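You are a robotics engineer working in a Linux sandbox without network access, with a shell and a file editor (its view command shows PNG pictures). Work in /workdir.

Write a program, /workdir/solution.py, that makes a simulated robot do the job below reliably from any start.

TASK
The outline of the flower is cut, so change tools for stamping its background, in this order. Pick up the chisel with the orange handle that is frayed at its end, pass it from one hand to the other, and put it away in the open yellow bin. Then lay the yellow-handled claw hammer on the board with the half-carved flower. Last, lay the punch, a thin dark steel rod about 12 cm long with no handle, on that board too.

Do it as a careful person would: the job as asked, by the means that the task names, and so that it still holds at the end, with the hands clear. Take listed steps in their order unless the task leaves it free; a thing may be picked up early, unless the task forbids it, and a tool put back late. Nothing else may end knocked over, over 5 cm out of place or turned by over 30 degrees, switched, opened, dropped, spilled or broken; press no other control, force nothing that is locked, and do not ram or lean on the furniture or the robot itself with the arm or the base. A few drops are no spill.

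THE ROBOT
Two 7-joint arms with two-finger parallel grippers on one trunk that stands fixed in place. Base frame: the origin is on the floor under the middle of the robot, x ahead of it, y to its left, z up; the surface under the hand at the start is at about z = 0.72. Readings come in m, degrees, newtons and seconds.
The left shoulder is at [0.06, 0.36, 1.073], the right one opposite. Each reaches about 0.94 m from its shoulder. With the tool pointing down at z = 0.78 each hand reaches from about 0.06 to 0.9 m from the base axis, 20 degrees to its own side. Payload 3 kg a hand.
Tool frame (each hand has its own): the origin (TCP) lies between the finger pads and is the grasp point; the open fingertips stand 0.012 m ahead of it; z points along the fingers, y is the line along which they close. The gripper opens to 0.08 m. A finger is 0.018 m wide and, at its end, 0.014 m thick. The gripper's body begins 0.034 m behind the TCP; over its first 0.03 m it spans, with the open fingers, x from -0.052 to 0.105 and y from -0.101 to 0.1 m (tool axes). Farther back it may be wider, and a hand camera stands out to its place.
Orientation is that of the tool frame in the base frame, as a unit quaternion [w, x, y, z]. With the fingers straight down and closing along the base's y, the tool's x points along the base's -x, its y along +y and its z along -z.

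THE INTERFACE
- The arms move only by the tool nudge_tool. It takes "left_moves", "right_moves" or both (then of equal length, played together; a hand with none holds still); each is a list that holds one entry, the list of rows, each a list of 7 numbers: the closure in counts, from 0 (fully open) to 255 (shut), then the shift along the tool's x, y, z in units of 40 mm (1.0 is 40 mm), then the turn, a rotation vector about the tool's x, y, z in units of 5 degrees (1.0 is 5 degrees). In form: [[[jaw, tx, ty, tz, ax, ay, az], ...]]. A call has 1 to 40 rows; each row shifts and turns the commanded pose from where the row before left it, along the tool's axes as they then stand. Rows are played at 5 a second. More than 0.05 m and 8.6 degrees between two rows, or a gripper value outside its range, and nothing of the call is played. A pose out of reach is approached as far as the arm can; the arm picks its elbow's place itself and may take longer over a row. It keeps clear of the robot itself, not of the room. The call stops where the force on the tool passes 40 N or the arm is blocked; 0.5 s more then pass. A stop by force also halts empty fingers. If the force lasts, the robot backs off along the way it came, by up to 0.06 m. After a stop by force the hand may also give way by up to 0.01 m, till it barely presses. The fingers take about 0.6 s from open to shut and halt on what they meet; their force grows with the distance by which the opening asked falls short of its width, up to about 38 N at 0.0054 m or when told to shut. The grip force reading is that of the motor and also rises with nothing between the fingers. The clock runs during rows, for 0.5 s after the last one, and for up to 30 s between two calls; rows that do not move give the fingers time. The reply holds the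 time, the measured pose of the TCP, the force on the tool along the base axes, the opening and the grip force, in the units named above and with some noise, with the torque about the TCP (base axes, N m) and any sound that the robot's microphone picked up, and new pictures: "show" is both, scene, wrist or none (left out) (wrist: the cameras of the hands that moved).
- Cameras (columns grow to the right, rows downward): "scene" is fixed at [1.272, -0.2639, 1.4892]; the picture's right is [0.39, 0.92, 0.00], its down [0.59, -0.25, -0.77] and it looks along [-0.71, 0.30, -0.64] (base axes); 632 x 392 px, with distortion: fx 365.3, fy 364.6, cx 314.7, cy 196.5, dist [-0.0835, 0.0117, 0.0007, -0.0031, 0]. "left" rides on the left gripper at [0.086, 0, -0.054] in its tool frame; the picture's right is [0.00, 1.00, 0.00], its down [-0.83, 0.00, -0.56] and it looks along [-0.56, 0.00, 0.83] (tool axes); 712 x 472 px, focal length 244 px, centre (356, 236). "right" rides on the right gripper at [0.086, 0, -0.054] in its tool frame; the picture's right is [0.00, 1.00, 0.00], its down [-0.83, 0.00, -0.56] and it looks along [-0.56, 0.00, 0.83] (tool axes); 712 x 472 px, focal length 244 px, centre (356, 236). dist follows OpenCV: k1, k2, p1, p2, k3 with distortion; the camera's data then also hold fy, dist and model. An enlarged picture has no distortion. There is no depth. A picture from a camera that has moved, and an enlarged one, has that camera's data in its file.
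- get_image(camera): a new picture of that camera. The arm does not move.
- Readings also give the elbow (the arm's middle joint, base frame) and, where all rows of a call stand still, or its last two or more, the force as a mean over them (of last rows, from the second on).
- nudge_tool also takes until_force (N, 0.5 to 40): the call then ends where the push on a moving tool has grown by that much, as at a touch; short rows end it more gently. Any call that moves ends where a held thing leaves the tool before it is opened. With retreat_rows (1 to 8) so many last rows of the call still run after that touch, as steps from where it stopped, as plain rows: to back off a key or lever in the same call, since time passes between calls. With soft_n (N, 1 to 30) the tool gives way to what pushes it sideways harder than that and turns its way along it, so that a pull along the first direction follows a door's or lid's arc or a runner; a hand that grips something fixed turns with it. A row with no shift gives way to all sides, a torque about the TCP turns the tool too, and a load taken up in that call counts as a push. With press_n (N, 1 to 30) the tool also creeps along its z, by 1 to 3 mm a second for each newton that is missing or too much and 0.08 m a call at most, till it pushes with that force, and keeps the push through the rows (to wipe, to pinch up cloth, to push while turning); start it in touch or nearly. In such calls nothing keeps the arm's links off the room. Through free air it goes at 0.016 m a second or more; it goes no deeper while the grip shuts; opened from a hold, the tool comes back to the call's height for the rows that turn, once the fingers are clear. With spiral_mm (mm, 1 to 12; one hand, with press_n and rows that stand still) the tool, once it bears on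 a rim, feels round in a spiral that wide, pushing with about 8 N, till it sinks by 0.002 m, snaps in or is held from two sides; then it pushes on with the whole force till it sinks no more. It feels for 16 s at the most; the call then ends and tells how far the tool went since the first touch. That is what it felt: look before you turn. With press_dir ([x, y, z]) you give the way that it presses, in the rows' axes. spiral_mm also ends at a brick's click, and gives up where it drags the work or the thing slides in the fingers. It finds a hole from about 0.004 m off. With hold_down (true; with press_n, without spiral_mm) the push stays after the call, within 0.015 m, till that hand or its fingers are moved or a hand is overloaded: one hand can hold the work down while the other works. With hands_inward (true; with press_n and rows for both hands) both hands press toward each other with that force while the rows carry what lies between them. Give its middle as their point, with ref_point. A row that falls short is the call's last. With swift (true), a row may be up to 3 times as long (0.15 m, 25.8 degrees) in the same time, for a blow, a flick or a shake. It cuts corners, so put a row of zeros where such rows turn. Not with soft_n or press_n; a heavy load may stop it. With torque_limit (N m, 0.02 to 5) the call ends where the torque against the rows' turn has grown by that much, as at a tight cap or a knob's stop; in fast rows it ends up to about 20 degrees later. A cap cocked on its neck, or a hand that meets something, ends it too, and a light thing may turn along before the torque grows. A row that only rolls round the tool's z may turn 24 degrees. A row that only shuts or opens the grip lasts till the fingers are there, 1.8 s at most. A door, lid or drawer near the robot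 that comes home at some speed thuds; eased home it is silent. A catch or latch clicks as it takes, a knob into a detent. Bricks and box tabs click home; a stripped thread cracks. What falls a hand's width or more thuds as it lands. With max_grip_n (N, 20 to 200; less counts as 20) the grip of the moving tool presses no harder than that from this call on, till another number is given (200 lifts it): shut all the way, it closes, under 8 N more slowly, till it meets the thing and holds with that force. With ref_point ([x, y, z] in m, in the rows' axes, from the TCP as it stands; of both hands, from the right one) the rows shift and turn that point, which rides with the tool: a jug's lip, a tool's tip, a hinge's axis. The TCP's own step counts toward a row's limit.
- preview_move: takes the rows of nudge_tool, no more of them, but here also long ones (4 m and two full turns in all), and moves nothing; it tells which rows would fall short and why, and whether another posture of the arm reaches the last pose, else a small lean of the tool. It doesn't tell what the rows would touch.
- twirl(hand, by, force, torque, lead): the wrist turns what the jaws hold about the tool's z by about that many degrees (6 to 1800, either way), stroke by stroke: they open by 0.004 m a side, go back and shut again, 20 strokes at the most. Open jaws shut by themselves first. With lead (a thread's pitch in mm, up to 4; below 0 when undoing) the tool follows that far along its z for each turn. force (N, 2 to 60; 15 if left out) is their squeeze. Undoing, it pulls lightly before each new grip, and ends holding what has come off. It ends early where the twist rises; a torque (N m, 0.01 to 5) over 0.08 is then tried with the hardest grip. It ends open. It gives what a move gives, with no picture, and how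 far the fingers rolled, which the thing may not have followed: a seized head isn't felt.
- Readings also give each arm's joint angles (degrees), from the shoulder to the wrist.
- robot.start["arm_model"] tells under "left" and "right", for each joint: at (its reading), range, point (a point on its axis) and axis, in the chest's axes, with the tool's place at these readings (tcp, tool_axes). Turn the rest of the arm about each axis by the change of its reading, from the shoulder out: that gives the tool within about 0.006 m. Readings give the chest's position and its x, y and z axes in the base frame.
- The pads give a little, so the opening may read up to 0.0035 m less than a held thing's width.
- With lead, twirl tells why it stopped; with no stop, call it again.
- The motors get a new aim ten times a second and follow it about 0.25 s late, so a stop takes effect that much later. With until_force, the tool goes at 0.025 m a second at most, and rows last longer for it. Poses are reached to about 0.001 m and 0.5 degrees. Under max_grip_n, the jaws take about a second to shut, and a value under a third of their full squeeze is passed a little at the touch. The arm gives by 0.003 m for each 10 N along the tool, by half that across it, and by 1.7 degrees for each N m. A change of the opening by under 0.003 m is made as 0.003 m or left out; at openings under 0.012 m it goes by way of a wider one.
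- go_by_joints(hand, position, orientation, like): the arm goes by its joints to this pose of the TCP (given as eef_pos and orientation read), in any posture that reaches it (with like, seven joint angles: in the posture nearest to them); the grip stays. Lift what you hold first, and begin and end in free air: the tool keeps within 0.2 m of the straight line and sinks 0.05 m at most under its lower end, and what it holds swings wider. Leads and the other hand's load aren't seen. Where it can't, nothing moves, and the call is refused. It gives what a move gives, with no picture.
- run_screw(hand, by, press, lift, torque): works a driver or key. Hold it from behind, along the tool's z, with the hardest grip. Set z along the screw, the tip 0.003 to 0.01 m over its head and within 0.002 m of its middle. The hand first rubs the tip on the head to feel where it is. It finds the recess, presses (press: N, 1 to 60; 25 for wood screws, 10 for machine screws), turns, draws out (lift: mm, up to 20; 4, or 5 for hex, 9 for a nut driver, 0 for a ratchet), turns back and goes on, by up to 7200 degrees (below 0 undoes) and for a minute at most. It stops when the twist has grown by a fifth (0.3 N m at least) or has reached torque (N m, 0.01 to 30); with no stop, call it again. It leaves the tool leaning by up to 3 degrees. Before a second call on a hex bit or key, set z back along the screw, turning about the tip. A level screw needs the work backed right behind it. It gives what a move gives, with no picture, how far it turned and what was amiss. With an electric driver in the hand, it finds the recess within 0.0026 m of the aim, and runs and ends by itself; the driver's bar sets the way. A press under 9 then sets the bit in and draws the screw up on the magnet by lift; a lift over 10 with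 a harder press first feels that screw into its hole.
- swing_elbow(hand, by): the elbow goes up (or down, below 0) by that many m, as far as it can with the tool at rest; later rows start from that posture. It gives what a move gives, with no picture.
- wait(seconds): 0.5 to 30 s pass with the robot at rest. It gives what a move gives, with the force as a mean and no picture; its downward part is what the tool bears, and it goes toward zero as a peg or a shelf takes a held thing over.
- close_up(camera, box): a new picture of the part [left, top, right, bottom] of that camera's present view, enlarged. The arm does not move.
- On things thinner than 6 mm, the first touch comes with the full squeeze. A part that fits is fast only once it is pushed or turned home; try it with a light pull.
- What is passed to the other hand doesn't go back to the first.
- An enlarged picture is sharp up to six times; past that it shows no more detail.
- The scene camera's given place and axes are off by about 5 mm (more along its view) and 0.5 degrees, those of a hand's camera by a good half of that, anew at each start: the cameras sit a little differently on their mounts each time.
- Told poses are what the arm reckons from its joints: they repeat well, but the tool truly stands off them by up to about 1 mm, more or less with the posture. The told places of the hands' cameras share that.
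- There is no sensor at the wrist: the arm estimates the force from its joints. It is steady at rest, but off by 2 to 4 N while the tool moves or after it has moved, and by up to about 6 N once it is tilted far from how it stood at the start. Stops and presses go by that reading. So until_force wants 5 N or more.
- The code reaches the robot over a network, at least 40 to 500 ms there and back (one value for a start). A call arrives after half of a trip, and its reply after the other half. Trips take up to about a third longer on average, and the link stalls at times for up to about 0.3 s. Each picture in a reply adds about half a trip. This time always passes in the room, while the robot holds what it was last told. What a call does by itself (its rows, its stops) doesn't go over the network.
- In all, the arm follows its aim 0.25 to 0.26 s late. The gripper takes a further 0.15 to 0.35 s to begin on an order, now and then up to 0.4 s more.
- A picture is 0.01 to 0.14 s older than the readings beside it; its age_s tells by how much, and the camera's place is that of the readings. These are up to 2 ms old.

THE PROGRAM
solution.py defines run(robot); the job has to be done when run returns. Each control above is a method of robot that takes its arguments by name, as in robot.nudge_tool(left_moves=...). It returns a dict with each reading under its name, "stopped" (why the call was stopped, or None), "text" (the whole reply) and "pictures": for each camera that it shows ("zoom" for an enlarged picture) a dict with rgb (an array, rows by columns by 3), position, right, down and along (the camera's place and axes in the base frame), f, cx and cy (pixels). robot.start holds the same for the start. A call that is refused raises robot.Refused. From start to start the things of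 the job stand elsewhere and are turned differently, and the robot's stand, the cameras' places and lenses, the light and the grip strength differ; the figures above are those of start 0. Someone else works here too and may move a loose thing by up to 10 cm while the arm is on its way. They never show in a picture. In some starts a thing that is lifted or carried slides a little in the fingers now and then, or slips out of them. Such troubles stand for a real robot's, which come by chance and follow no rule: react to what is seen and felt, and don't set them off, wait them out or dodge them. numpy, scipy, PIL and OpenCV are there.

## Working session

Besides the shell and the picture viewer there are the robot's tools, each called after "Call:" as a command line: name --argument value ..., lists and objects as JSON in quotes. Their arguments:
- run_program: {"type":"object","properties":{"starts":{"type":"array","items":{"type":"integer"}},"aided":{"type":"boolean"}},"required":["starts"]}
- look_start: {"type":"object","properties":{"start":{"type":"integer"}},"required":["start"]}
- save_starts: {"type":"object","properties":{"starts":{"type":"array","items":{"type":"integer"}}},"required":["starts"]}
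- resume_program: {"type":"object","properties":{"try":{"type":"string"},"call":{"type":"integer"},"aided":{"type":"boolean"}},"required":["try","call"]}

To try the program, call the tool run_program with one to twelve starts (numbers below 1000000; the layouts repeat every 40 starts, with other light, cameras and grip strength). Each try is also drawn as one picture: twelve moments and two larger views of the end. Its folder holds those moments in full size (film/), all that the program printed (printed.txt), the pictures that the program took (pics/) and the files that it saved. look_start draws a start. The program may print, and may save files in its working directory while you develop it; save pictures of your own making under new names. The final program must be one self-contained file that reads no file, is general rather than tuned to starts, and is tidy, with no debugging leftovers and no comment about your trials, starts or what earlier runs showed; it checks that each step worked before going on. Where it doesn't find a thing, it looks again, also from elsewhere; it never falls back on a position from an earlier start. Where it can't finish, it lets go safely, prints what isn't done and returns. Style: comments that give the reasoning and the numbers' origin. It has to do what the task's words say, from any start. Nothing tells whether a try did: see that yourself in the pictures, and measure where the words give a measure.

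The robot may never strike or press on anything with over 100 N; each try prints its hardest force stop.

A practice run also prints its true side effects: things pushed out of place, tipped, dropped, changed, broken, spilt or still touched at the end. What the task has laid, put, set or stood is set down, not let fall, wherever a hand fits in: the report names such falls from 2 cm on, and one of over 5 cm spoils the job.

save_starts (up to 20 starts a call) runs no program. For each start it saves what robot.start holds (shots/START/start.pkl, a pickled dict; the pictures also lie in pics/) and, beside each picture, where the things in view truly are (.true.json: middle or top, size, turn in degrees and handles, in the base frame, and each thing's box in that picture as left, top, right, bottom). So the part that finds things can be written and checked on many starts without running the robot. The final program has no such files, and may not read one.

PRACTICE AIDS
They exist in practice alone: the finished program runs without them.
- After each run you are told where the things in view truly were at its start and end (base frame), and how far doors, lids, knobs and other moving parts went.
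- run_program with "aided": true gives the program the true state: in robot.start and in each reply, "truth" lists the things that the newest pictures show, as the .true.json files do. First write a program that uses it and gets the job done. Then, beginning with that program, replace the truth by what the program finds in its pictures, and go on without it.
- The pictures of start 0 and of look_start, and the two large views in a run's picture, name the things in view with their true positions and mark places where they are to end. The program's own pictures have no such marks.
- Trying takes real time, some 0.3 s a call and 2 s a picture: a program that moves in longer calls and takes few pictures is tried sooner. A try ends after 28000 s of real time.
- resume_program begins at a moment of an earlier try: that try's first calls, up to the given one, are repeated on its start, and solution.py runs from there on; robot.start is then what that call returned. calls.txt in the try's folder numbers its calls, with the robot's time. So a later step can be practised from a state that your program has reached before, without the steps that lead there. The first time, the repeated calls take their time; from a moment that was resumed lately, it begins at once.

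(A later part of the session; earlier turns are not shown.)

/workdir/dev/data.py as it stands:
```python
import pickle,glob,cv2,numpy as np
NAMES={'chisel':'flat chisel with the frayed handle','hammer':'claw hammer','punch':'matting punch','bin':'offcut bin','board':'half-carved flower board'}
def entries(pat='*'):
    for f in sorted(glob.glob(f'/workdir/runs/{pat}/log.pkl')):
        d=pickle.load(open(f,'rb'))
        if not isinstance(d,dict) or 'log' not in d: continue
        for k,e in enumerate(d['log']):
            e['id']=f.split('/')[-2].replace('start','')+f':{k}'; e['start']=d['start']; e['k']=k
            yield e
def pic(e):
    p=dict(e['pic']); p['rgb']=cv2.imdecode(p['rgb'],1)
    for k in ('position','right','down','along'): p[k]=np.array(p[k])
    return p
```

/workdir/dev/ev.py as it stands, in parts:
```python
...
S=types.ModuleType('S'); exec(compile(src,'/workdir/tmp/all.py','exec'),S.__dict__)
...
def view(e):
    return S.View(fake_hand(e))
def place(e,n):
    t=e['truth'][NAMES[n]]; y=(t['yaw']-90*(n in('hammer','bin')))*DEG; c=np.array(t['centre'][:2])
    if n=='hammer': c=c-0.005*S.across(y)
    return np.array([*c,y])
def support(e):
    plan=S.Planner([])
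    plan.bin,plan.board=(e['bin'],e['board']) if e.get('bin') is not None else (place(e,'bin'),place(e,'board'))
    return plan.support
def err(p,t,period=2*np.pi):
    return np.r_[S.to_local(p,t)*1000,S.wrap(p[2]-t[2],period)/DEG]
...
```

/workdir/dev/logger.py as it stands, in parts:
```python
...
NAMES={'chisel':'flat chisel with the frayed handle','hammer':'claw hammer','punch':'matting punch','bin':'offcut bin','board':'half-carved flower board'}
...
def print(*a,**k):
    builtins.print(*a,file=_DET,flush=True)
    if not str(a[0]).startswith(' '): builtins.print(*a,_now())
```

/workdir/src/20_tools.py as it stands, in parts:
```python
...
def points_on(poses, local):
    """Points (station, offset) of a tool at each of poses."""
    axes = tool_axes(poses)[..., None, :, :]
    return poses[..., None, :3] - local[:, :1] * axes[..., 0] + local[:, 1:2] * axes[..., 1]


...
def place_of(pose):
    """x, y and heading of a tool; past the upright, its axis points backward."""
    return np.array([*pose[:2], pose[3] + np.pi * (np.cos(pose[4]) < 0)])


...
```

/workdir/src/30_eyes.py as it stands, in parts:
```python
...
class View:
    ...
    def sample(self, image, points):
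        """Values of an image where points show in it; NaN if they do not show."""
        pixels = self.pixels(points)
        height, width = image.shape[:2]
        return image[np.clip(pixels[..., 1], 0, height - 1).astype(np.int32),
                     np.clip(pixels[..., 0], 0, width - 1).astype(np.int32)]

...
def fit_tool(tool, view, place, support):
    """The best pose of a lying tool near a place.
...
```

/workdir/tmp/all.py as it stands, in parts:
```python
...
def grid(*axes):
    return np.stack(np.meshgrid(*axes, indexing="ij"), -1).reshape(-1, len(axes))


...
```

```bash
cd /workdir && cat > tmp/c1.py <<'EOF'
import sys; sys.path.insert(0,'/workdir/dev')
from ev import *
for pat in ('019_*','018_*','015_*'):
  seen=set()
  for e in entries(pat):
    t=e['truth'].get(NAMES['chisel'])
    if not t or t['centre'][2]>0.74 or t['centre'][1]<0.1 or any(h['load'] for h in e['hands']): continue
    run=e['id'].split(':')[0]
    if run in seen or NAMES['chisel'] not in e['seen']: continue
    v=view(e)
    if np.linalg.norm(v.origin[:2]-t['centre'][:2])>0.1: continue
    seen.add(run)
    sup=support(e); f=S.fit_tool(S.CHISEL,v,place(e,'chisel'),sup); p=f.where
    out=[]
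    for a,b in ((-0.075,-0.015),(-0.102,-0.096),(0.02,0.09)):
        c=v.sample(v.colour,S.points_on(p,S.grid(np.linspace(a,b,8),[0])))
        out.append(np.nanmedian(c,0))
    bg=np.nanmedian(v.sample(v.colour,S.points_on(p,S.grid(np.linspace(-.08,.08,8),[-0.025,0.025]))),0)
    print(e['id'].ljust(10),round(f.score,2),err(S.place_of(p),place(e,'chisel')).round(0),*out,'bg',bg)
EOF
python3 tmp/c1.py
```

```text
019_48:10  0.38 [-4.  3.  2.] [0.54 0.72 4.  ] [0.4  0.6  3.99] [0.26 0.85 3.74] bg [0.26 0.89 4.24]
019_49:10  0.41 [-5.  1. -1.] [0.52 0.56 4.14] [0.4  0.51 4.23] [0.33 0.55 3.25] bg [0.3  0.9  4.23]
019_54:10  0.46 [-3.  0. -1.] [0.53 0.61 3.98] [0.37 0.46 4.35] [0.3  0.35 3.41] bg [0.26 0.8  4.23]
019_55:10  0.47 [3. 1. 2.] [0.57 0.73 4.14] [0.38 0.48 4.34] [0.33 0.94 3.79] bg [0.29 0.95 4.62]
019_56:10  0.51 [-0.  1.  0.] [0.56 0.71 4.21] [0.37 0.49 4.36] [0.3  0.47 3.42] bg [0.3  0.95 4.48]
019_59:10  0.27 [-3.  2. -2.] [0.66 1.   4.17] [0.45 0.53 4.3 ] [0.39 0.85 3.61] bg [0.37 1.07 4.55]
019_60:13  0.47 [-1. -1. -2.] [0.54 0.72 4.06] [0.39 0.5  4.09] [0.29 0.56 3.53] bg [0.25 0.92 4.4 ]
018_46:10  0.37 [-2.  7.  4.] [0.6  0.73 4.06] [0.44 0.56 4.22] [0.35 1.06 4.45] bg [0.33 0.96 4.47]
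015_0:13   0.43 [ 0.  1. -2.] [0.56 0.8  3.97] [0.37 0.5  4.37] [0.35 0.66 3.2 ] bg [0.28 0.97 4.4 ]
015_10:13  0.42 [-4.  3.  3.] [0.53 0.73 4.07] [0.36 0.62 4.22] [0.26 0.88 4.05] bg [0.27 0.93 4.39]
015_12:13  0.49 [-1.  2.  1.] [0.57 0.72 4.25] [0.4  0.53 4.26] [0.28 0.56 3.77] bg [0.29 0.94 4.61]
015_3:16   0.47 [-0. -3.  1.] [0.55 0.77 4.09] [0.35 0.5  4.21] [0.27 0.47 3.35] bg [0.27 0.99 4.4 ]
```

```bash
cd /workdir && wc -l src/* dev/* && cat src/00_head.py src/10_geometry.py src/20_tools.py
```

```text
   55 src/00_head.py
  175 src/10_geometry.py
  137 src/20_tools.py
  349 src/30_eyes.py
  124 src/40_hand.py
  274 src/50_plan.py
  390 src/60_job.py
    8 dev/build.sh
   13 dev/data.py
   28 dev/ev.py
    5 dev/exp.sh
   25 dev/explore.py
   73 dev/logger.py
   14 dev/montage.py
   61 dev/quick.py
    9 dev/show.py
   33 dev/stub.py
   28 dev/util.py
 1801 total
"""Change tools for stamping the flower's background.

1. One hand lifts the frayed chisel by its handle, the other takes it by the
   blade and sets it into the yellow bin.
2. The claw hammer is laid on the flower board.
3. The punch is laid beside it.

Everything is found with the hand cameras by fitting the things' shapes to the
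pictures. Grips and routes are chosen with a model of the arms, so that they
are in reach and clear of the bin. Each step ends with a look at its result,
and is repeated from a new look if a thing was moved or has slipped.
Lengths are in m and angles in radians.
"""
from collections import defaultdict, namedtuple

import cv2
import numpy as np
from scipy.spatial.transform import Rotation

DEG = np.pi / 180

TABLE = 0.72            # height of the bench top, as the task gives it
JOINT_MARGIN = 4 * DEG  # kept from the ends of the joints' ranges

# The gripper, from the robot's description.
FULL_OPENING = 0.08
TIP = 0.012             # the fingertips stand this far ahead of the TCP
PAD = 0.003             # the middle of the 0.018 m pads, ahead of the TCP
PALM = 0.034            # the body begins this far behind the TCP

# The bin and the board, as measured on them.
BIN_LENGTH, BIN_WIDTH = 0.235, 0.15
BIN_WALL = 0.004
BIN_FLOOR, BIN_FRONT, BIN_RIM = TABLE + 0.004, TABLE + 0.065, TABLE + 0.125
BOARD_LENGTH, BOARD_WIDTH = 0.366, 0.176
BOARD_TOP = TABLE + 0.018

# The tallest loose thing that is passed over is the hammer on the board
# (0.047 m); at this height a carried tool clears it by 0.02 m.
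CARRY = TABLE + 0.085
HOVER = 0.09            # the last look is taken this far above a grip or a place


class Setback(Exception):
    """A step did not work out; it is begun again from a new look."""


class Slip(Setback):
    """A tool has left the fingers, above one of these spots."""

    def __init__(self, tool, spots):
        super().__init__(f"the {tool.name} slipped out of the fingers")
        self.tool, self.spots = tool, spots


# ---------------------------------------------------------------------------
# Poses and the arm's model
# ---------------------------------------------------------------------------
# Every pose of a hand is five numbers: x, y, z of the TCP, yaw and pitch. The
# closing axis always stays level. Yaw is the heading of the tool's -x, the
# side away from the camera; it is not wrapped, so that it also tells how far
# the wrist is wound. Pitch leans the fingertips toward the camera's side.

def tool_axes(poses):
    poses = np.asarray(poses, float)
    c, s = np.cos(poses[..., 3]), np.sin(poses[..., 3])
    cp, sp = np.cos(poses[..., 4]), np.sin(poses[..., 4])
    x = np.stack([-c * cp, -s * cp, sp], -1)
    y = np.stack([-s, c, 0 * c], -1)
    z = np.stack([-c * sp, -s * sp, -cp], -1)
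    return np.stack([x, y, z], -1)


def heading(yaw):
    return np.stack([np.cos(yaw), np.sin(yaw)], -1)


def across(yaw):
    return heading(yaw + np.pi / 2)


def wrap(angle, period=2 * np.pi):
    return (angle + period / 2) % period - period / 2


def to_local(xy, place):
    """Points in the frame of a thing whose place is (x, y, yaw)."""
    d = np.asarray(xy)[..., :2] - place[:2]
    return np.stack([d @ heading(place[2]), d @ across(place[2])], -1)


def to_world(uv, place):
    uv = np.asarray(uv)
    return place[:2] + uv[..., :1] * heading(place[2]) + uv[..., 1:2] * across(place[2])


def grid(*axes):
    return np.stack(np.meshgrid(*axes, indexing="ij"), -1).reshape(-1, len(axes))


def unit(v):
    return v / np.linalg.norm(v, axis=-1, keepdims=True)


def hand_spheres():
    """The gripper's body as spheres (x, y, z, radius) in the tool frame.

    The body is 0.044 m thick and 0.206 m wide; the block on its back and the
    camera on its stalk make up the span from x = -0.052 to 0.105 m.
    """
    body = grid([-0.012, 0.012], np.linspace(-0.093, 0.093, 11), [-0.044, -0.07, -0.1], [0.01])
    block = grid([-0.044], [-0.01, 0.01], [-0.052, -0.077], [0.009])
    camera = [[0.093, 0, -0.062, 0.026], [0.055, 0, -0.085, 0.012]]
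    handles = grid([0], [-0.075, 0.075], [-0.125], [0.025])
    return np.vstack([body, block, camera, handles])


def finger_points(poses, opening):
    """The middles of both fingertips and both knuckles, at each of poses."""
    half = np.broadcast_to(opening, poses.shape[:-1])[..., None] / 2
    y = (half + [0.007, 0.007, 0.017, 0.017]) * [-1, 1, -1, 1]
    local = np.stack(np.broadcast_arrays(0.0, y, [PAD, PAD, -0.022, -0.022]), -1)
    return poses[..., None, :3] + local @ np.swapaxes(tool_axes(poses), -1, -2)


def low_corners(poses):
    """Points along the lower edges of the gripper's body, at each of poses."""
    local = np.vstack([grid([-0.014, 0.014], np.linspace(-0.09, 0.09, 9), [-0.042]),
                       [[-0.044, 0, -0.052], [0.093, 0, -0.046]]])
    return poses[..., None, :3] + local @ np.swapaxes(tool_axes(poses), -1, -2)


class Arm:
    """Kinematics from robot.start["arm_model"], for many postures at once."""

    def __init__(self, start, hand):
        model = start["arm_model"][hand]
        chest, origin = np.array(start["chest axes"]), np.array(start["chest position"])
        self.side = 1 if hand == "left" else -1
        self.rest = np.radians(model["at"])
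        self.limits = np.radians(model["range"])
        self.points = origin + np.array(model["point"]) @ chest
        self.axes = unit(np.array(model["axis"]) @ chest)
        self.tcp = origin + np.array(model["tcp"]) @ chest
        self.tool = (np.array(model["tool_axes"]) @ chest).T
        self.shoulder = self.points[0]
        self.cross = np.cross(np.eye(3), self.axes[:, None])
        self.link_of, self.spheres = self.link_spheres()
        self.outline = self.spheres[:, 3] > 0.02

    def link_spheres(self):
        """Elbow, forearm and wrist as spheres; the forearm's fork bulges inward."""
        elbow, wrist, down = self.points[3], self.points[4], self.tool[:, 2]
        ahead, inward = -self.side * self.axes[4], -self.side * self.axes[5]
        knuckle = self.tcp + down * ((wrist - self.tcp) @ down)
        rows = [(3, elbow + 0.05 * k * self.axes[3], 0.062) for k in (-1, 1)]
        rows += [(4, wrist - a * ahead + b * inward, r) for a, b, r in (
            (0.29, 0, 0.06), (0.22, 0, 0.06), (0.17, 0.04, 0.05), (0.12, 0.075, 0.042),
            (0.06, 0.085, 0.045), (0, 0.085, 0.052), (0, 0.045, 0.052), (0, 0, 0.05))]
        rows += [(5, knuckle + d * down, 0.05) for d in (-0.03, 0.01, 0.05)]
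        rows += [(5, (knuckle + wrist) / 2, 0.05), (6, knuckle + 0.075 * down, 0.046)]
        rows += [(6, self.tcp + self.tool @ s[:3], s[3]) for s in hand_spheres()]
        return (np.array([r[0] for r in rows]), np.array([[*r[1], r[2]] for r in rows]))

    def links(self, q):
        """Turn and shift of each link from where it was at the start."""
        turn, shift = np.tile(np.eye(3), (len(q), 1, 1)), np.zeros((len(q), 3))
        turns, shifts = [], []
        for j, k in enumerate(self.cross):
            a = (q[:, j] - self.rest[j])[:, None, None]
            step = np.eye(3) + np.sin(a) * k + (1 - np.cos(a)) * (k @ k)
            pivot = shift + turn @ self.points[j]
            turn = turn @ step
            shift = pivot - turn @ self.points[j]
            turns.append(turn)
            shifts.append(shift)
        return np.stack(turns, 1), np.stack(shifts, 1)

    def solve(self, poses, q, steps):
        """Damped least squares from postures q, as the arm itself follows rows.

        Returns the postures and whether each one reaches its pose.
        """
        want, q = tool_axes(poses), q.copy()
        low, high = (self.limits + [JOINT_MARGIN, -JOINT_MARGIN]).T
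        for step in range(steps + 1):
            turn, shift = self.links(q)
            tcp = shift[:, 6] + turn[:, 6] @ self.tcp
            have = turn[:, 6] @ self.tool
            twist = 0.5 * np.cross(have, want, axis=1).sum(2)
            # A radian counts as 0.2 m, the distance from the wrist to the TCP.
            error = np.hstack([poses[:, :3] - tcp, 0.2 * twist])
            size = np.linalg.norm(error, axis=1)
            if step == steps or size.max() < 1e-4:
                break
            axes = np.einsum("njab,jb->nja", turn, self.axes)
            pivots = shift + np.einsum("njab,jb->nja", turn, self.points)
            jac = np.concatenate([np.cross(axes, tcp[:, None] - pivots), 0.2 * axes], 2)
            gram = jac.transpose(0, 2, 1) @ jac + (1e-5 + 0.02 * size)[:, None, None] * np.eye(6)
            q = np.clip(q + (jac @ np.linalg.solve(gram, error[..., None]))[..., 0], low, high)
        upright = (have * want).sum((1, 2)) > 2
        return q, (size < 0.0007) & upright

    def postures(self, poses):
        """Elbow-up postures for poses, and whether they reach them."""
        d = poses[:, :2] - self.shoulder[:2]
        bearing = np.arctan2(d[:, 1], d[:, 0])
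        far = np.clip((np.linalg.norm(d, axis=1) - 0.4) / 0.45, 0, 1)
        q = np.zeros((len(poses), 7))
        q[:, 0] = -self.side * bearing
        q[:, 1], q[:, 3], q[:, 5] = 0.2 + far, 2.5 - 1.4 * far, 0.6
        q[:, 6] = self.side * (poses[:, 3] - bearing)
        wound = (q[:, 6] < self.limits[6, 0] - 0.5) | (q[:, 6] > self.limits[6, 1] + 0.5)
        q, reached = self.solve(poses, q, 25)
        return q, reached & ~wound

    def body(self, q):
        """Centres of the spheres at postures q."""
        turn, shift = self.links(q)
        return shift[:, self.link_of] + np.einsum(
            "nsab,sb->nsa", turn[:, self.link_of], self.spheres[:, :3])


def gap_to_bin(points, place):
    """Distance of points from the bin, taken as a solid box."""
    out = np.abs(to_local(points, place)) - [BIN_LENGTH / 2, BIN_WIDTH / 2]
    out = np.concatenate([out, points[..., 2:] - BIN_RIM], -1)
    return np.linalg.norm(np.maximum(out, 0), axis=-1) + np.minimum(out.max(-1), 0)


# ---------------------------------------------------------------------------
# The three tools
# ---------------------------------------------------------------------------
# A tool's pose is five numbers as well: its middle, the heading of its axis,
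# and how far that axis dips. A station is a distance along the axis from the
# middle. A hold tells how a tool sits in a hand: the station between the
# pads, how far ahead of the TCP that is, and the tool's dip at zero pitch
# (near pi if the axis points to the camera's side).

Hold = namedtuple("Hold", "station depth dip")


class Rod:
    """A rod with round ends: station and offset of both, their radii, its colour."""

    def __init__(self, start, end, radii, colour=None):
        self.start, self.end, self.radii, self.colour = start, end, radii, colour
        self.count = int(np.linalg.norm(np.subtract(end, start)) / 0.012) + 2


class Tool:
    """A tool as rods; the first is the one by which it is sought."""

    def __init__(self, name, rods, height, dip, heavy_ends):
        self.name, self.rods = name, rods
        self.height, self.dip, self.heavy_ends = height, dip, heavy_ends
        self.spheres = np.vstack([np.linspace((*rod.start, rod.radii[0]), (*rod.end, rod.radii[1]),
                                              rod.count) for rod in rods])

    def lying(self, places, support):
        """Poses of the tool at rest at places (x, y, yaw)."""
        x, y, yaw = np.moveaxis(np.asarray(places), -1, 0)
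        return np.stack(np.broadcast_arrays(x, y, support + self.height, yaw, self.dip), -1)

    def heavy_end(self, hold):
        """From the pads to the end that sinks if the tool swings round in them."""
        return max((end - hold.station for end in self.heavy_ends), key=abs)

    def hang(self, hold):
        """How far under the TCP that end then is."""
        return hold.depth + abs(self.heavy_end(hold))

    def width_at(self, station):
        on_axis = self.spheres[self.spheres[:, 1] == 0]
        return 2 * on_axis[np.abs(on_axis[:, 0] - station).argmin(), 2]


# Shapes as measured on the tools. The chisel rests on its handle, with the
# blade dipping a little. The hammer may lie on either cheek, so its claw is
# given to both sides. The punch is square and cannot roll.
CHISEL = Tool("chisel", [Rod((-0.08, 0), (-0.007, 0), (0.0152, 0.0125), "orange"),
                         Rod((-0.1, -0.008), (-0.1, 0.008), (0.007, 0.007), "fibre"),
                         Rod((0.012, 0), (0.1, 0), (0.005, 0.005), "steel")],
              height=0.0138, dip=3.2 * DEG, heavy_ends=[-0.1055])
HAMMER = Tool("hammer", [Rod((-0.093, 0), (0.036, 0), (0.0135, 0.0135), "yellow"),
                         Rod((0.064, 0), (0.139, 0), (0.016, 0.016), "steel"),
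                         Rod((-0.139, -0.045), (-0.139, 0.045), (0.013, 0.013), "steel"),
                         Rod((-0.13, 0.055), (-0.105, 0.062), (0.01, 0.01)),
                         Rod((-0.13, -0.055), (-0.105, -0.062), (0.01, 0.01))],
              height=0.014, dip=0.0, heavy_ends=[-0.1535])
PUNCH = Tool("punch", [Rod((-0.054, 0), (0.055, 0), (0.0055, 0.004), "steel")],
             height=0.005, dip=0.0, heavy_ends=[-0.059, 0.059])


def axis_of(poses):
    return -tool_axes(poses)[..., 0]


def points_on(poses, local):
    """Points (station, offset) of a tool at each of poses."""
    axes = tool_axes(poses)[..., None, :, :]
    return poses[..., None, :3] - local[:, :1] * axes[..., 0] + local[:, 1:2] * axes[..., 1]


def held_pose(hand_poses, hold):
    """Where a tool is that a hand holds."""
    station, depth, dip = (h[..., None] for h in np.broadcast_arrays(*hold))
    poses = np.concatenate([hand_poses[..., :3] + depth * tool_axes(hand_poses)[..., 2],
                            hand_poses[..., 3:] + dip * [0, 1]], -1)
    poses[..., :3] -= station * axis_of(poses)
    return poses


def holding_pose(poses, hold):
    """Where a hand must be for the tool that it holds to be at poses."""
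    hand = np.array(poses, float)
    hand[..., :3] += hold.station * axis_of(hand)
    if np.cos(hold.dip) < 0:
        hand[..., 3] += np.pi
        hand[..., 4] = np.pi - hand[..., 4]
    hand[..., 4] = wrap(hand[..., 4] - hold.dip)
    hand[..., :3] -= hold.depth * tool_axes(hand)[..., 2]
    return hand


def windings(poses):
    """The poses with the wrist wound either way, and the row each one came from."""
    both = np.repeat(poses, 2, 0)
    both[:, 3] = both[:, 3] % (2 * np.pi) - np.tile([0, 2 * np.pi], len(poses))
    return both, np.repeat(np.arange(len(poses)), 2)


def raised(poses, by):
    return poses + np.array([0, 0, by, 0, 0])


def at_height(poses, z):
    poses = np.array(poses)
    poses[..., 2] = z
    return poses


def moved_along(poses, old, new):
    """Poses that keep their relation to a thing whose place changes from old to new."""
    poses = np.array(poses)
    poses[..., :2] = to_world(to_local(poses, old), new)
    poses[..., 3] += wrap(new[2] - old[2])
    return poses


def about_same(old, new):
    """Whether two places differ by no more than two looks at one thing may."""
    return np.linalg.norm(new[:2] - old[:2]) < 0.015 and abs(wrap(new[2] - old[2])) < 7 * DEG


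def place_of(pose):
    """x, y and heading of a tool; past the upright, its axis points backward."""
    return np.array([*pose[:2], pose[3] + np.pi * (np.cos(pose[4]) < 0)])


def board_margin(tool, poses, board):
    """How far the tool's outline stays within the board's edges."""
    inside = [BOARD_LENGTH / 2, BOARD_WIDTH / 2] - np.abs(
        to_local(points_on(poses, tool.spheres), board))
    return (inside.min(-1) - tool.spheres[:, 2]).min(-1)
```

```bash
cd /workdir && cat src/30_eyes.py
```

```text
# ---------------------------------------------------------------------------
# Seeing
# ---------------------------------------------------------------------------

# Shades as log(red / green), log(green / blue) and log(green), measured on the
# things, each with its spread. The ratios hardly change with light and shade,
# and a camera's cast (about 0.05) is half of the least spread.
ORANGE = ((0.53, 0.66, 4.35), (0.10, 0.20, 0.5))
ORANGE_IN_BIN = ((0.57, 0.95, 4.1), (0.10, 0.20, 0.5))
FIBRE = ((0.35, 0.43, 4.65), (0.12, 0.17, 0.5))
COLOURS = {
    "orange": [ORANGE, ORANGE_IN_BIN],
    "fibre": [FIBRE],
    "butt": [ORANGE, FIBRE],
    "steel": [((0.14, 0.11, 3.95), (0.13, 0.10, 0.5))],
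    "yellow": [((0.19, 1.45, 5.05), (0.12, 0.45, 0.5))],
    "bin": [((0.27, 1.02, 4.7), (0.13, 0.30, 0.7))],
    "board": [((0.56, 0.42, 4.15), (0.13, 0.13, 0.6))],
}

# All that the arms can reach of the bench: ranges of x and y.
BENCH = np.array([[0.28, 1.02], [-0.62, 0.68]])


class View:
    """A new picture of a hand's camera, without what the hand itself covers."""

    def __init__(self, hand):
        picture = hand.picture()
        self.origin = np.array(picture["position"], float)
        f = picture["f"]
        self.matrix = (np.array([[f, 0, picture["cx"]], [0, f, picture["cy"]], [0, 0, 1]])
                       @ np.array([picture[axis] for axis in ("right", "down", "along")]))
        smooth = cv2.GaussianBlur(picture["rgb"].astype(np.float32), (0, 0), 0.8)
        # Adding 8 keeps the grain of dark pixels out of the ratios.
        red, green, blue = np.log(smooth + 8).transpose(2, 0, 1)
        self.colour = np.dstack([red - green, green - blue, green])
        self.colour[self.covered_by(hand)] = np.nan
        self.likenesses = {}

    def covered_by(self, hand):
        """The picture's rim, and the fingers and body with 0.003 m to spare."""
        covered = np.ones(self.colour.shape[:2], np.uint8)
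        covered[1:-1, 1:-1] = 0
        half = hand.width / 2
        finger = np.vstack([grid([-0.012, 0.011], [half, half + 0.017], [TIP + 0.002]),
                            grid([-0.013, 0.013], [half, half + 0.03], [-PALM])])
        body = grid([-0.02, 0.025], [-0.1, 0.1], [-PALM, -0.05])
        for part in (finger, finger * [1, -1, 1], body):
            pixels = self.pixels(hand.pose[:3] + part @ hand.axes.T)
            cv2.fillConvexPoly(covered, cv2.convexHull(pixels.astype(np.int32)), 1)
        return covered > 0

    def pixels(self, points):
        seen = (points - self.origin) @ self.matrix.T
        return seen[..., :2] / np.maximum(seen[..., 2:], 1e-4)

    def sample(self, image, points):
        """Values of an image where points show in it; NaN if they do not show."""
        pixels = self.pixels(points)
        height, width = image.shape[:2]
        return image[np.clip(pixels[..., 1], 0, height - 1).astype(np.int32),
                     np.clip(pixels[..., 0], 0, width - 1).astype(np.int32)]

    def likeness(self, name):
        """How like a colour each pixel is, from 0 to 1."""
        if name not in self.likenesses:
            apart = [(((self.colour - middle) / spread) ** 2).sum(2)
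                     for middle, spread in np.array(COLOURS[name], np.float32)]
            self.likenesses[name] = np.exp(-0.5 * np.min(apart, 0))
        return self.likenesses[name]

    def share(self, name):
        """How far each pixel counts as of a colour: fully within 1.4 spreads, not past 2."""
        return np.clip(4 * self.likeness(name) - 0.6, 0, 1)

    def rays(self, stride):
        """Directions of the pixels on a grid that look downward, and those pixels."""
        height, width = self.colour.shape[:2]
        pixels = grid(np.arange(0, width, stride), np.arange(0, height, stride))
        rays = np.column_stack([pixels + 0.5, np.ones(len(pixels))]) @ np.linalg.inv(self.matrix).T
        free = np.isfinite(self.colour[pixels[:, 1], pixels[:, 0], 0]) & (rays[:, 2] < -0.25)
        return rays[free], pixels[free]


def unlike(colours, others):
    """How much colours differ, from 0 to 1; light and shade count for little."""
    return np.minimum(np.linalg.norm((colours - others) / [0.25, 0.3, 1.2], axis=-1), 1)


def in_chunks(score, candidates, size):
    return np.concatenate([score(candidates[i:i + size]) for i in range(0, len(candidates), size)])


def climb(score, best, steps, rounds):
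    """Follow a score uphill on ever finer grids; returns the top and its score."""
    around = grid(*[[0, -1, 1]] * len(steps)) * steps
    for _ in range(rounds):
        scores = score(best + around)
        best = best + around[scores.argmax()]
        if scores.argmax() == 0:
            around = around / 2
    return Fit(best, scores.max())


def distinct(places, scores, count, apart):
    """The best places that are not near a better one of about their heading."""
    chosen = []
    while len(chosen) < count and np.isfinite(scores).any():
        chosen.append(places[np.nanargmax(scores)])
        change = places - chosen[-1]
        near = (np.linalg.norm(change[:, :2], axis=1) < apart) & (np.cos(change[:, 2]) > 0.9)
        scores = np.where(near, np.nan, scores)
    return chosen


Fit = namedtuple("Fit", "where score")


def best_first(fits):
    return sorted(fits, key=lambda fit: -fit.score)


# -- the bin and the board: boxes whose outline has to cover just their colour --

Box = namedtuple("Box", "colour length width top low_wall hidden_by")
BIN = Box("bin", BIN_LENGTH, BIN_WIDTH, BIN_RIM, BIN_FRONT, ("orange", "steel"))
BOARD = Box("board", BOARD_LENGTH, BOARD_WIDTH, BOARD_TOP, None, ("yellow", "steel"))


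def box_pixels(box, views, centre, stride):
    """The rays that come down within 0.3 m of a point.

    Returns their origins and directions, how far each is of the box's colour, and
    how far of another one. The colours of tools that may hide the box are neither.
    """
    parts = []
    for view in views:
        rays, pixels = view.rays(stride)
        spots = view.origin + rays * (((box.top + TABLE) / 2 - view.origin[2]) / rays[:, 2:])
        near = np.linalg.norm(spots[:, :2] - centre, axis=1) < 0.3
        own, *tools = (view.share(colour)[pixels[near, 1], pixels[near, 0]]
                       for colour in (box.colour, *box.hidden_by))
        parts.append((np.tile(view.origin, (near.sum(), 1)), rays[near], own,
                      (1 - own) * (1 - np.max(tools, 0))))
    return [np.concatenate(part) for part in zip(*parts)]


def box_match(box, pixels, places):
    """Overlap over union of the box's outline at places and the pixels of its colour."""
    origins, rays, own, other = pixels
    at_top, at_foot = ((z - origins[:, 2]) / rays[:, 2] for z in (box.top, TABLE))
    spans = []
    for axis, size in ((heading(places[:, 2]), box.length), (across(places[:, 2]), box.width)):
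        start = axis @ origins[:, :2].T - (axis * places[:, :2]).sum(1, keepdims=True)
        speed = axis @ rays[:, :2].T + 1e-9
        spans.append(((-size / 2 - start) / speed, (size / 2 - start) / speed))
    enters = np.maximum(np.minimum(*spans[0]), np.minimum(*spans[1]))
    leaves = np.minimum(np.maximum(*spans[0]), np.maximum(*spans[1]))
    hit = np.maximum(enters, at_top) < np.minimum(leaves, at_foot)
    if box.low_wall:
        # A ray that goes in at the top and out over the low wall meets nothing.
        at_wall = (box.low_wall - origins[:, 2]) / rays[:, 2]
        hit &= ~((enters < at_top) & (leaves == spans[0][1]) & (leaves < at_wall))
    return hit @ own / (own.sum() + hit @ other + 1)


def fit_box(box, views, centre, old=None):
    """The best place for a box within about 0.12 m of a point.

    Where its ends are out of view, a slight pull keeps it at its old place.
    """
    def score(pixels):
        return lambda places: box_match(box, pixels, places) - (
            0 if old is None else np.linalg.norm(places[:, :2] - old[:2], axis=1))
    shifts = np.linspace(-0.12, 0.12, 9)
    places = grid(centre[0] + shifts, centre[1] + shifts,
                  np.arange(0, 360 if box.low_wall else 180, 15) * DEG)
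    coarse, fine = (score(box_pixels(box, views, centre, stride)) for stride in (12, 4))
    starts = distinct(places, in_chunks(coarse, places, 200), 2, 0.1) + [old] * (old is not None)
    if box.low_wall:
        # Only the notch over the low wall tells the bin's front from its back.
        starts += [start + [0, 0, np.pi] for start in starts]
    return best_first(climb(fine, start, [0.015, 0.015, 0.1], 12) for start in starts)[0]


def find_box(box, views, old=None):
    """The place (x, y, yaw) of the bin or the board, or None; yaw points to the low wall."""
    if old is None:
        spots = grid(*(np.arange(low, high, 0.02) for low, high in BENCH), [(box.top + TABLE) / 2])
        seen = np.fmax.reduce([view.sample(view.share(box.colour), spots) for view in views])
        around = (np.linalg.norm(spots[:, None] - spots[seen > 0.5], axis=-1) < 0.1).sum(1)
        fits = [fit_box(box, views, patch[:2]) for patch in distinct(spots, around, 3, 0.2)]
    else:
        fits = [fit_box(box, views, old[:2], old)]
    place, score = best_first(fits)[0]
    if old is not None and not box.low_wall:
        place[2] = old[2] + wrap(place[2] - old[2], np.pi)
    # The uncarved blank is of like wood, but fills only 0.55 of the board's outline.
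    return place if score > 0.68 else None


# -- tools: each rod has to stand out from what lies on both sides and past its ends --

def rod_contrasts(view, rod, poses):
    """By how much a rod at poses is more of its colour than its surroundings.

    One value for every 0.012 m of its length, and two for either end. Taking the
    worse side keeps edges and shadows from passing as rods, and the root makes a
    faint outline all round count for more than a strong piece.
    """
    ends = points_on(poses, np.array([rod.start, rod.end])).astype(np.float32)
    axis = unit(ends[:, 1] - ends[:, 0])
    sight = unit(ends - view.origin.astype(np.float32))
    side = unit(np.cross(axis, sight[:, 0]))
    image = view.likeness(rod.colour)
    along = np.linspace(0, 1, rod.count, dtype=np.float32)[:, None]
    middles = ends[:, :1] + along * (ends[:, 1:] - ends[:, :1])
    radii = rod.radii[0] + along * (rod.radii[1] - rod.radii[0])
    offsets = radii * [-0.7, 0, 0.7, -1, -1, 1, 1] + [0, 0, 0, -0.0015, -0.004, 0.0015, 0.004]
    values = view.sample(image, middles[:, :, None] + offsets[..., None] * side[:, None, None])
    beside = np.fmax(values[..., 3:5].mean(-1), values[..., 5:].mean(-1))
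    contrasts = [values[..., :3].mean(-1) - beside]
    for end, outward in ((0, -1), (1, 1)):
        offsets = outward * (rod.radii[end] + np.array([-0.002, -0.005, 0.002, 0.005]))
        onward = np.cross(sight[:, end], side)
        values = view.sample(image, ends[:, end, None] + offsets[:, None] * onward[:, None])
        contrasts.append(values[:, :2] - values[:, 2:])
    contrasts = np.hstack(contrasts)
    return np.sign(contrasts) * np.sqrt(np.abs(contrasts))


def tool_contrasts(tool, view, poses):
    return np.hstack([rod_contrasts(view, rod, poses) for rod in tool.rods if rod.colour])


def tool_match(tool, view, poses):
    """Mean contrast of a tool at poses: 0.5 to 0.9 where it lies, near 0 on bare ground.

    What is out of view counts as 0.2, neither for nor against.
    """
    return np.nan_to_num(tool_contrasts(tool, view, poses), nan=0.2).mean(1)


def has_handle(view, pose):
    """Whether something goes on from an end of the punch, as a blade's handle would."""
    spots = points_on(pose, grid([-0.09, -0.08, -0.07, 0.07, 0.08, 0.09], [0, -0.026, 0.026]))
    middle, *sides = np.moveaxis(view.sample(view.colour, spots).reshape(2, 3, 3, 3), 2, 0)
    stands_out = np.fmin(*(unlike(middle, side) for side in sides))
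    return np.nan_to_num(stands_out).mean(1).max() > 0.7


def firmness(tool, view, pose):
    """The contrast of the weakest third of a tool's first rod; NaN if a part is hidden.

    A blade or a gap between planks is as dark and thin as the punch, so that
    one also has to end in the right places, and have no handle.
    """
    contrasts = rod_contrasts(view, tool.rods[0], pose[None])[0]
    parts = np.array_split(contrasts[:-4], 3)
    if tool is PUNCH:
        if has_handle(view, pose):
            return 0.0
        parts += [contrasts[-4:-2], contrasts[-2:]]
    return np.min([part.mean() for part in parts])


def looks_right(tool, view, fit):
    """Whether a fit is the tool itself. In the bin, the walls hide much of the chisel."""
    least = 0.3 if tool is CHISEL else 0.45
    return bool(fit.score > least and firmness(tool, view, fit.where) > 0.38)


def fit_tool(tool, view, place, support):
    """The best pose of a lying tool near a place.

    Only a rod's ends tell how far it is along its axis, and only from near by,
    so that direction is tried out all along.
    """
    def score(places):
        return tool_match(tool, view, tool.lying(places, support(places)))
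    place = climb(score, place, [0.004, 0.004, 0.04], 8).where
    slid = place + np.arange(-0.1, 0.1, 0.002)[:, None] * [*heading(place[2]), 0]
    place, best = climb(score, slid[score(slid).argmax()], [0.002, 0.002, 0.02], 10)
    return Fit(tool.lying(place, support(place)), best)


def confirm(tool, view, pose, support):
    """The exact pose of a tool that should lie at pose, or None if it does not.

    From close by much of it is out of view; a third of it has to show.
    """
    seen = fit_tool(tool, view, place_of(pose), support).where
    contrasts = tool_contrasts(tool, view, seen[None])
    shown = np.isfinite(contrasts)
    near = np.linalg.norm(seen[:2] - pose[:2]) < 0.02 and abs(wrap(seen[3] - pose[3])) < 8 * DEG
    return seen if near and shown.mean() > 1 / 3 and contrasts[shown].mean() > 0.42 else None


def tool_fits(tool, view, support):
    """Poses at which a tool may lie in a view, the best first.

    Every heading is tried through the spots that stand out most in the colour
    of its first rod.
    """
    key = tool.rods[0]
    image = view.likeness(key.colour)
    spots = grid(*(np.arange(max(low, at - 0.45), min(high, at + 0.45), min(key.radii[1], 0.006))
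                   for at, (low, high) in zip(view.origin, BENCH)))
    points = np.column_stack([spots, support(spots) + tool.height])
    ring = 2 * key.radii[0] * np.column_stack([heading(np.arange(8) * 45 * DEG), np.zeros(8)])
    stands_out = view.sample(image, points) - view.sample(image, points[:, None] + ring).mean(1)
    spots = spots[np.argsort(-np.nan_to_num(stands_out))[:1000]]
    yaws = np.tile(np.arange(0, 360, 6) * DEG, len(spots))
    middles = np.repeat(spots, 60, 0) - (key.start[0] + key.end[0]) / 2 * heading(yaws)
    places = np.column_stack([middles, yaws])
    scores = in_chunks(lambda p: tool_match(tool, view, tool.lying(p, support(p))), places, 4000)
    return best_first(fit_tool(tool, view, place, support)
                      for place in distinct(places, scores, 10, 0.06))


def clutter_around(view, pose):
    """A function that tells how far points near a tool differ from the bare ground."""
    shifts = np.linspace(-0.07, 0.07, 15)
    ground = np.nanmedian(view.sample(view.colour, pose[:3] + grid(shifts, shifts, [0])), 0)
    return lambda points: np.nan_to_num(unlike(view.sample(view.colour, points), ground)) ** 2


# -- the chisel in a hand, seen by that hand's camera --

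BUTT = Rod((-0.089, 0), (-0.07, 0), (0.0165, 0.0155), "butt")


def station_by_butt(hand):
    """The hold on the handle, with the station that the frayed end's outline shows."""
    stations = hand.hold.station + np.linspace(-0.03, 0.03, 61)
    poses = held_pose(hand.pose, hand.hold._replace(station=stations))
    contrasts = np.nan_to_num(rod_contrasts(View(hand), BUTT, poses))
    scores = np.minimum(contrasts[:, :-4].mean(1), contrasts[:, -4:-2].mean(1))
    return hand.hold._replace(station=stations[scores.argmax()]) if scores.max() > 0.3 else hand.hold


def dip_by_handle(hand, view):
    """The hold on the blade, with the dip to which the handle has swung down."""
    dips = np.linspace(-100, 0, 51) * DEG
    scores = tool_match(CHISEL, view, held_pose(hand.pose, hand.hold._replace(dip=dips)))
    return hand.hold._replace(dip=dips[scores.argmax()])
```

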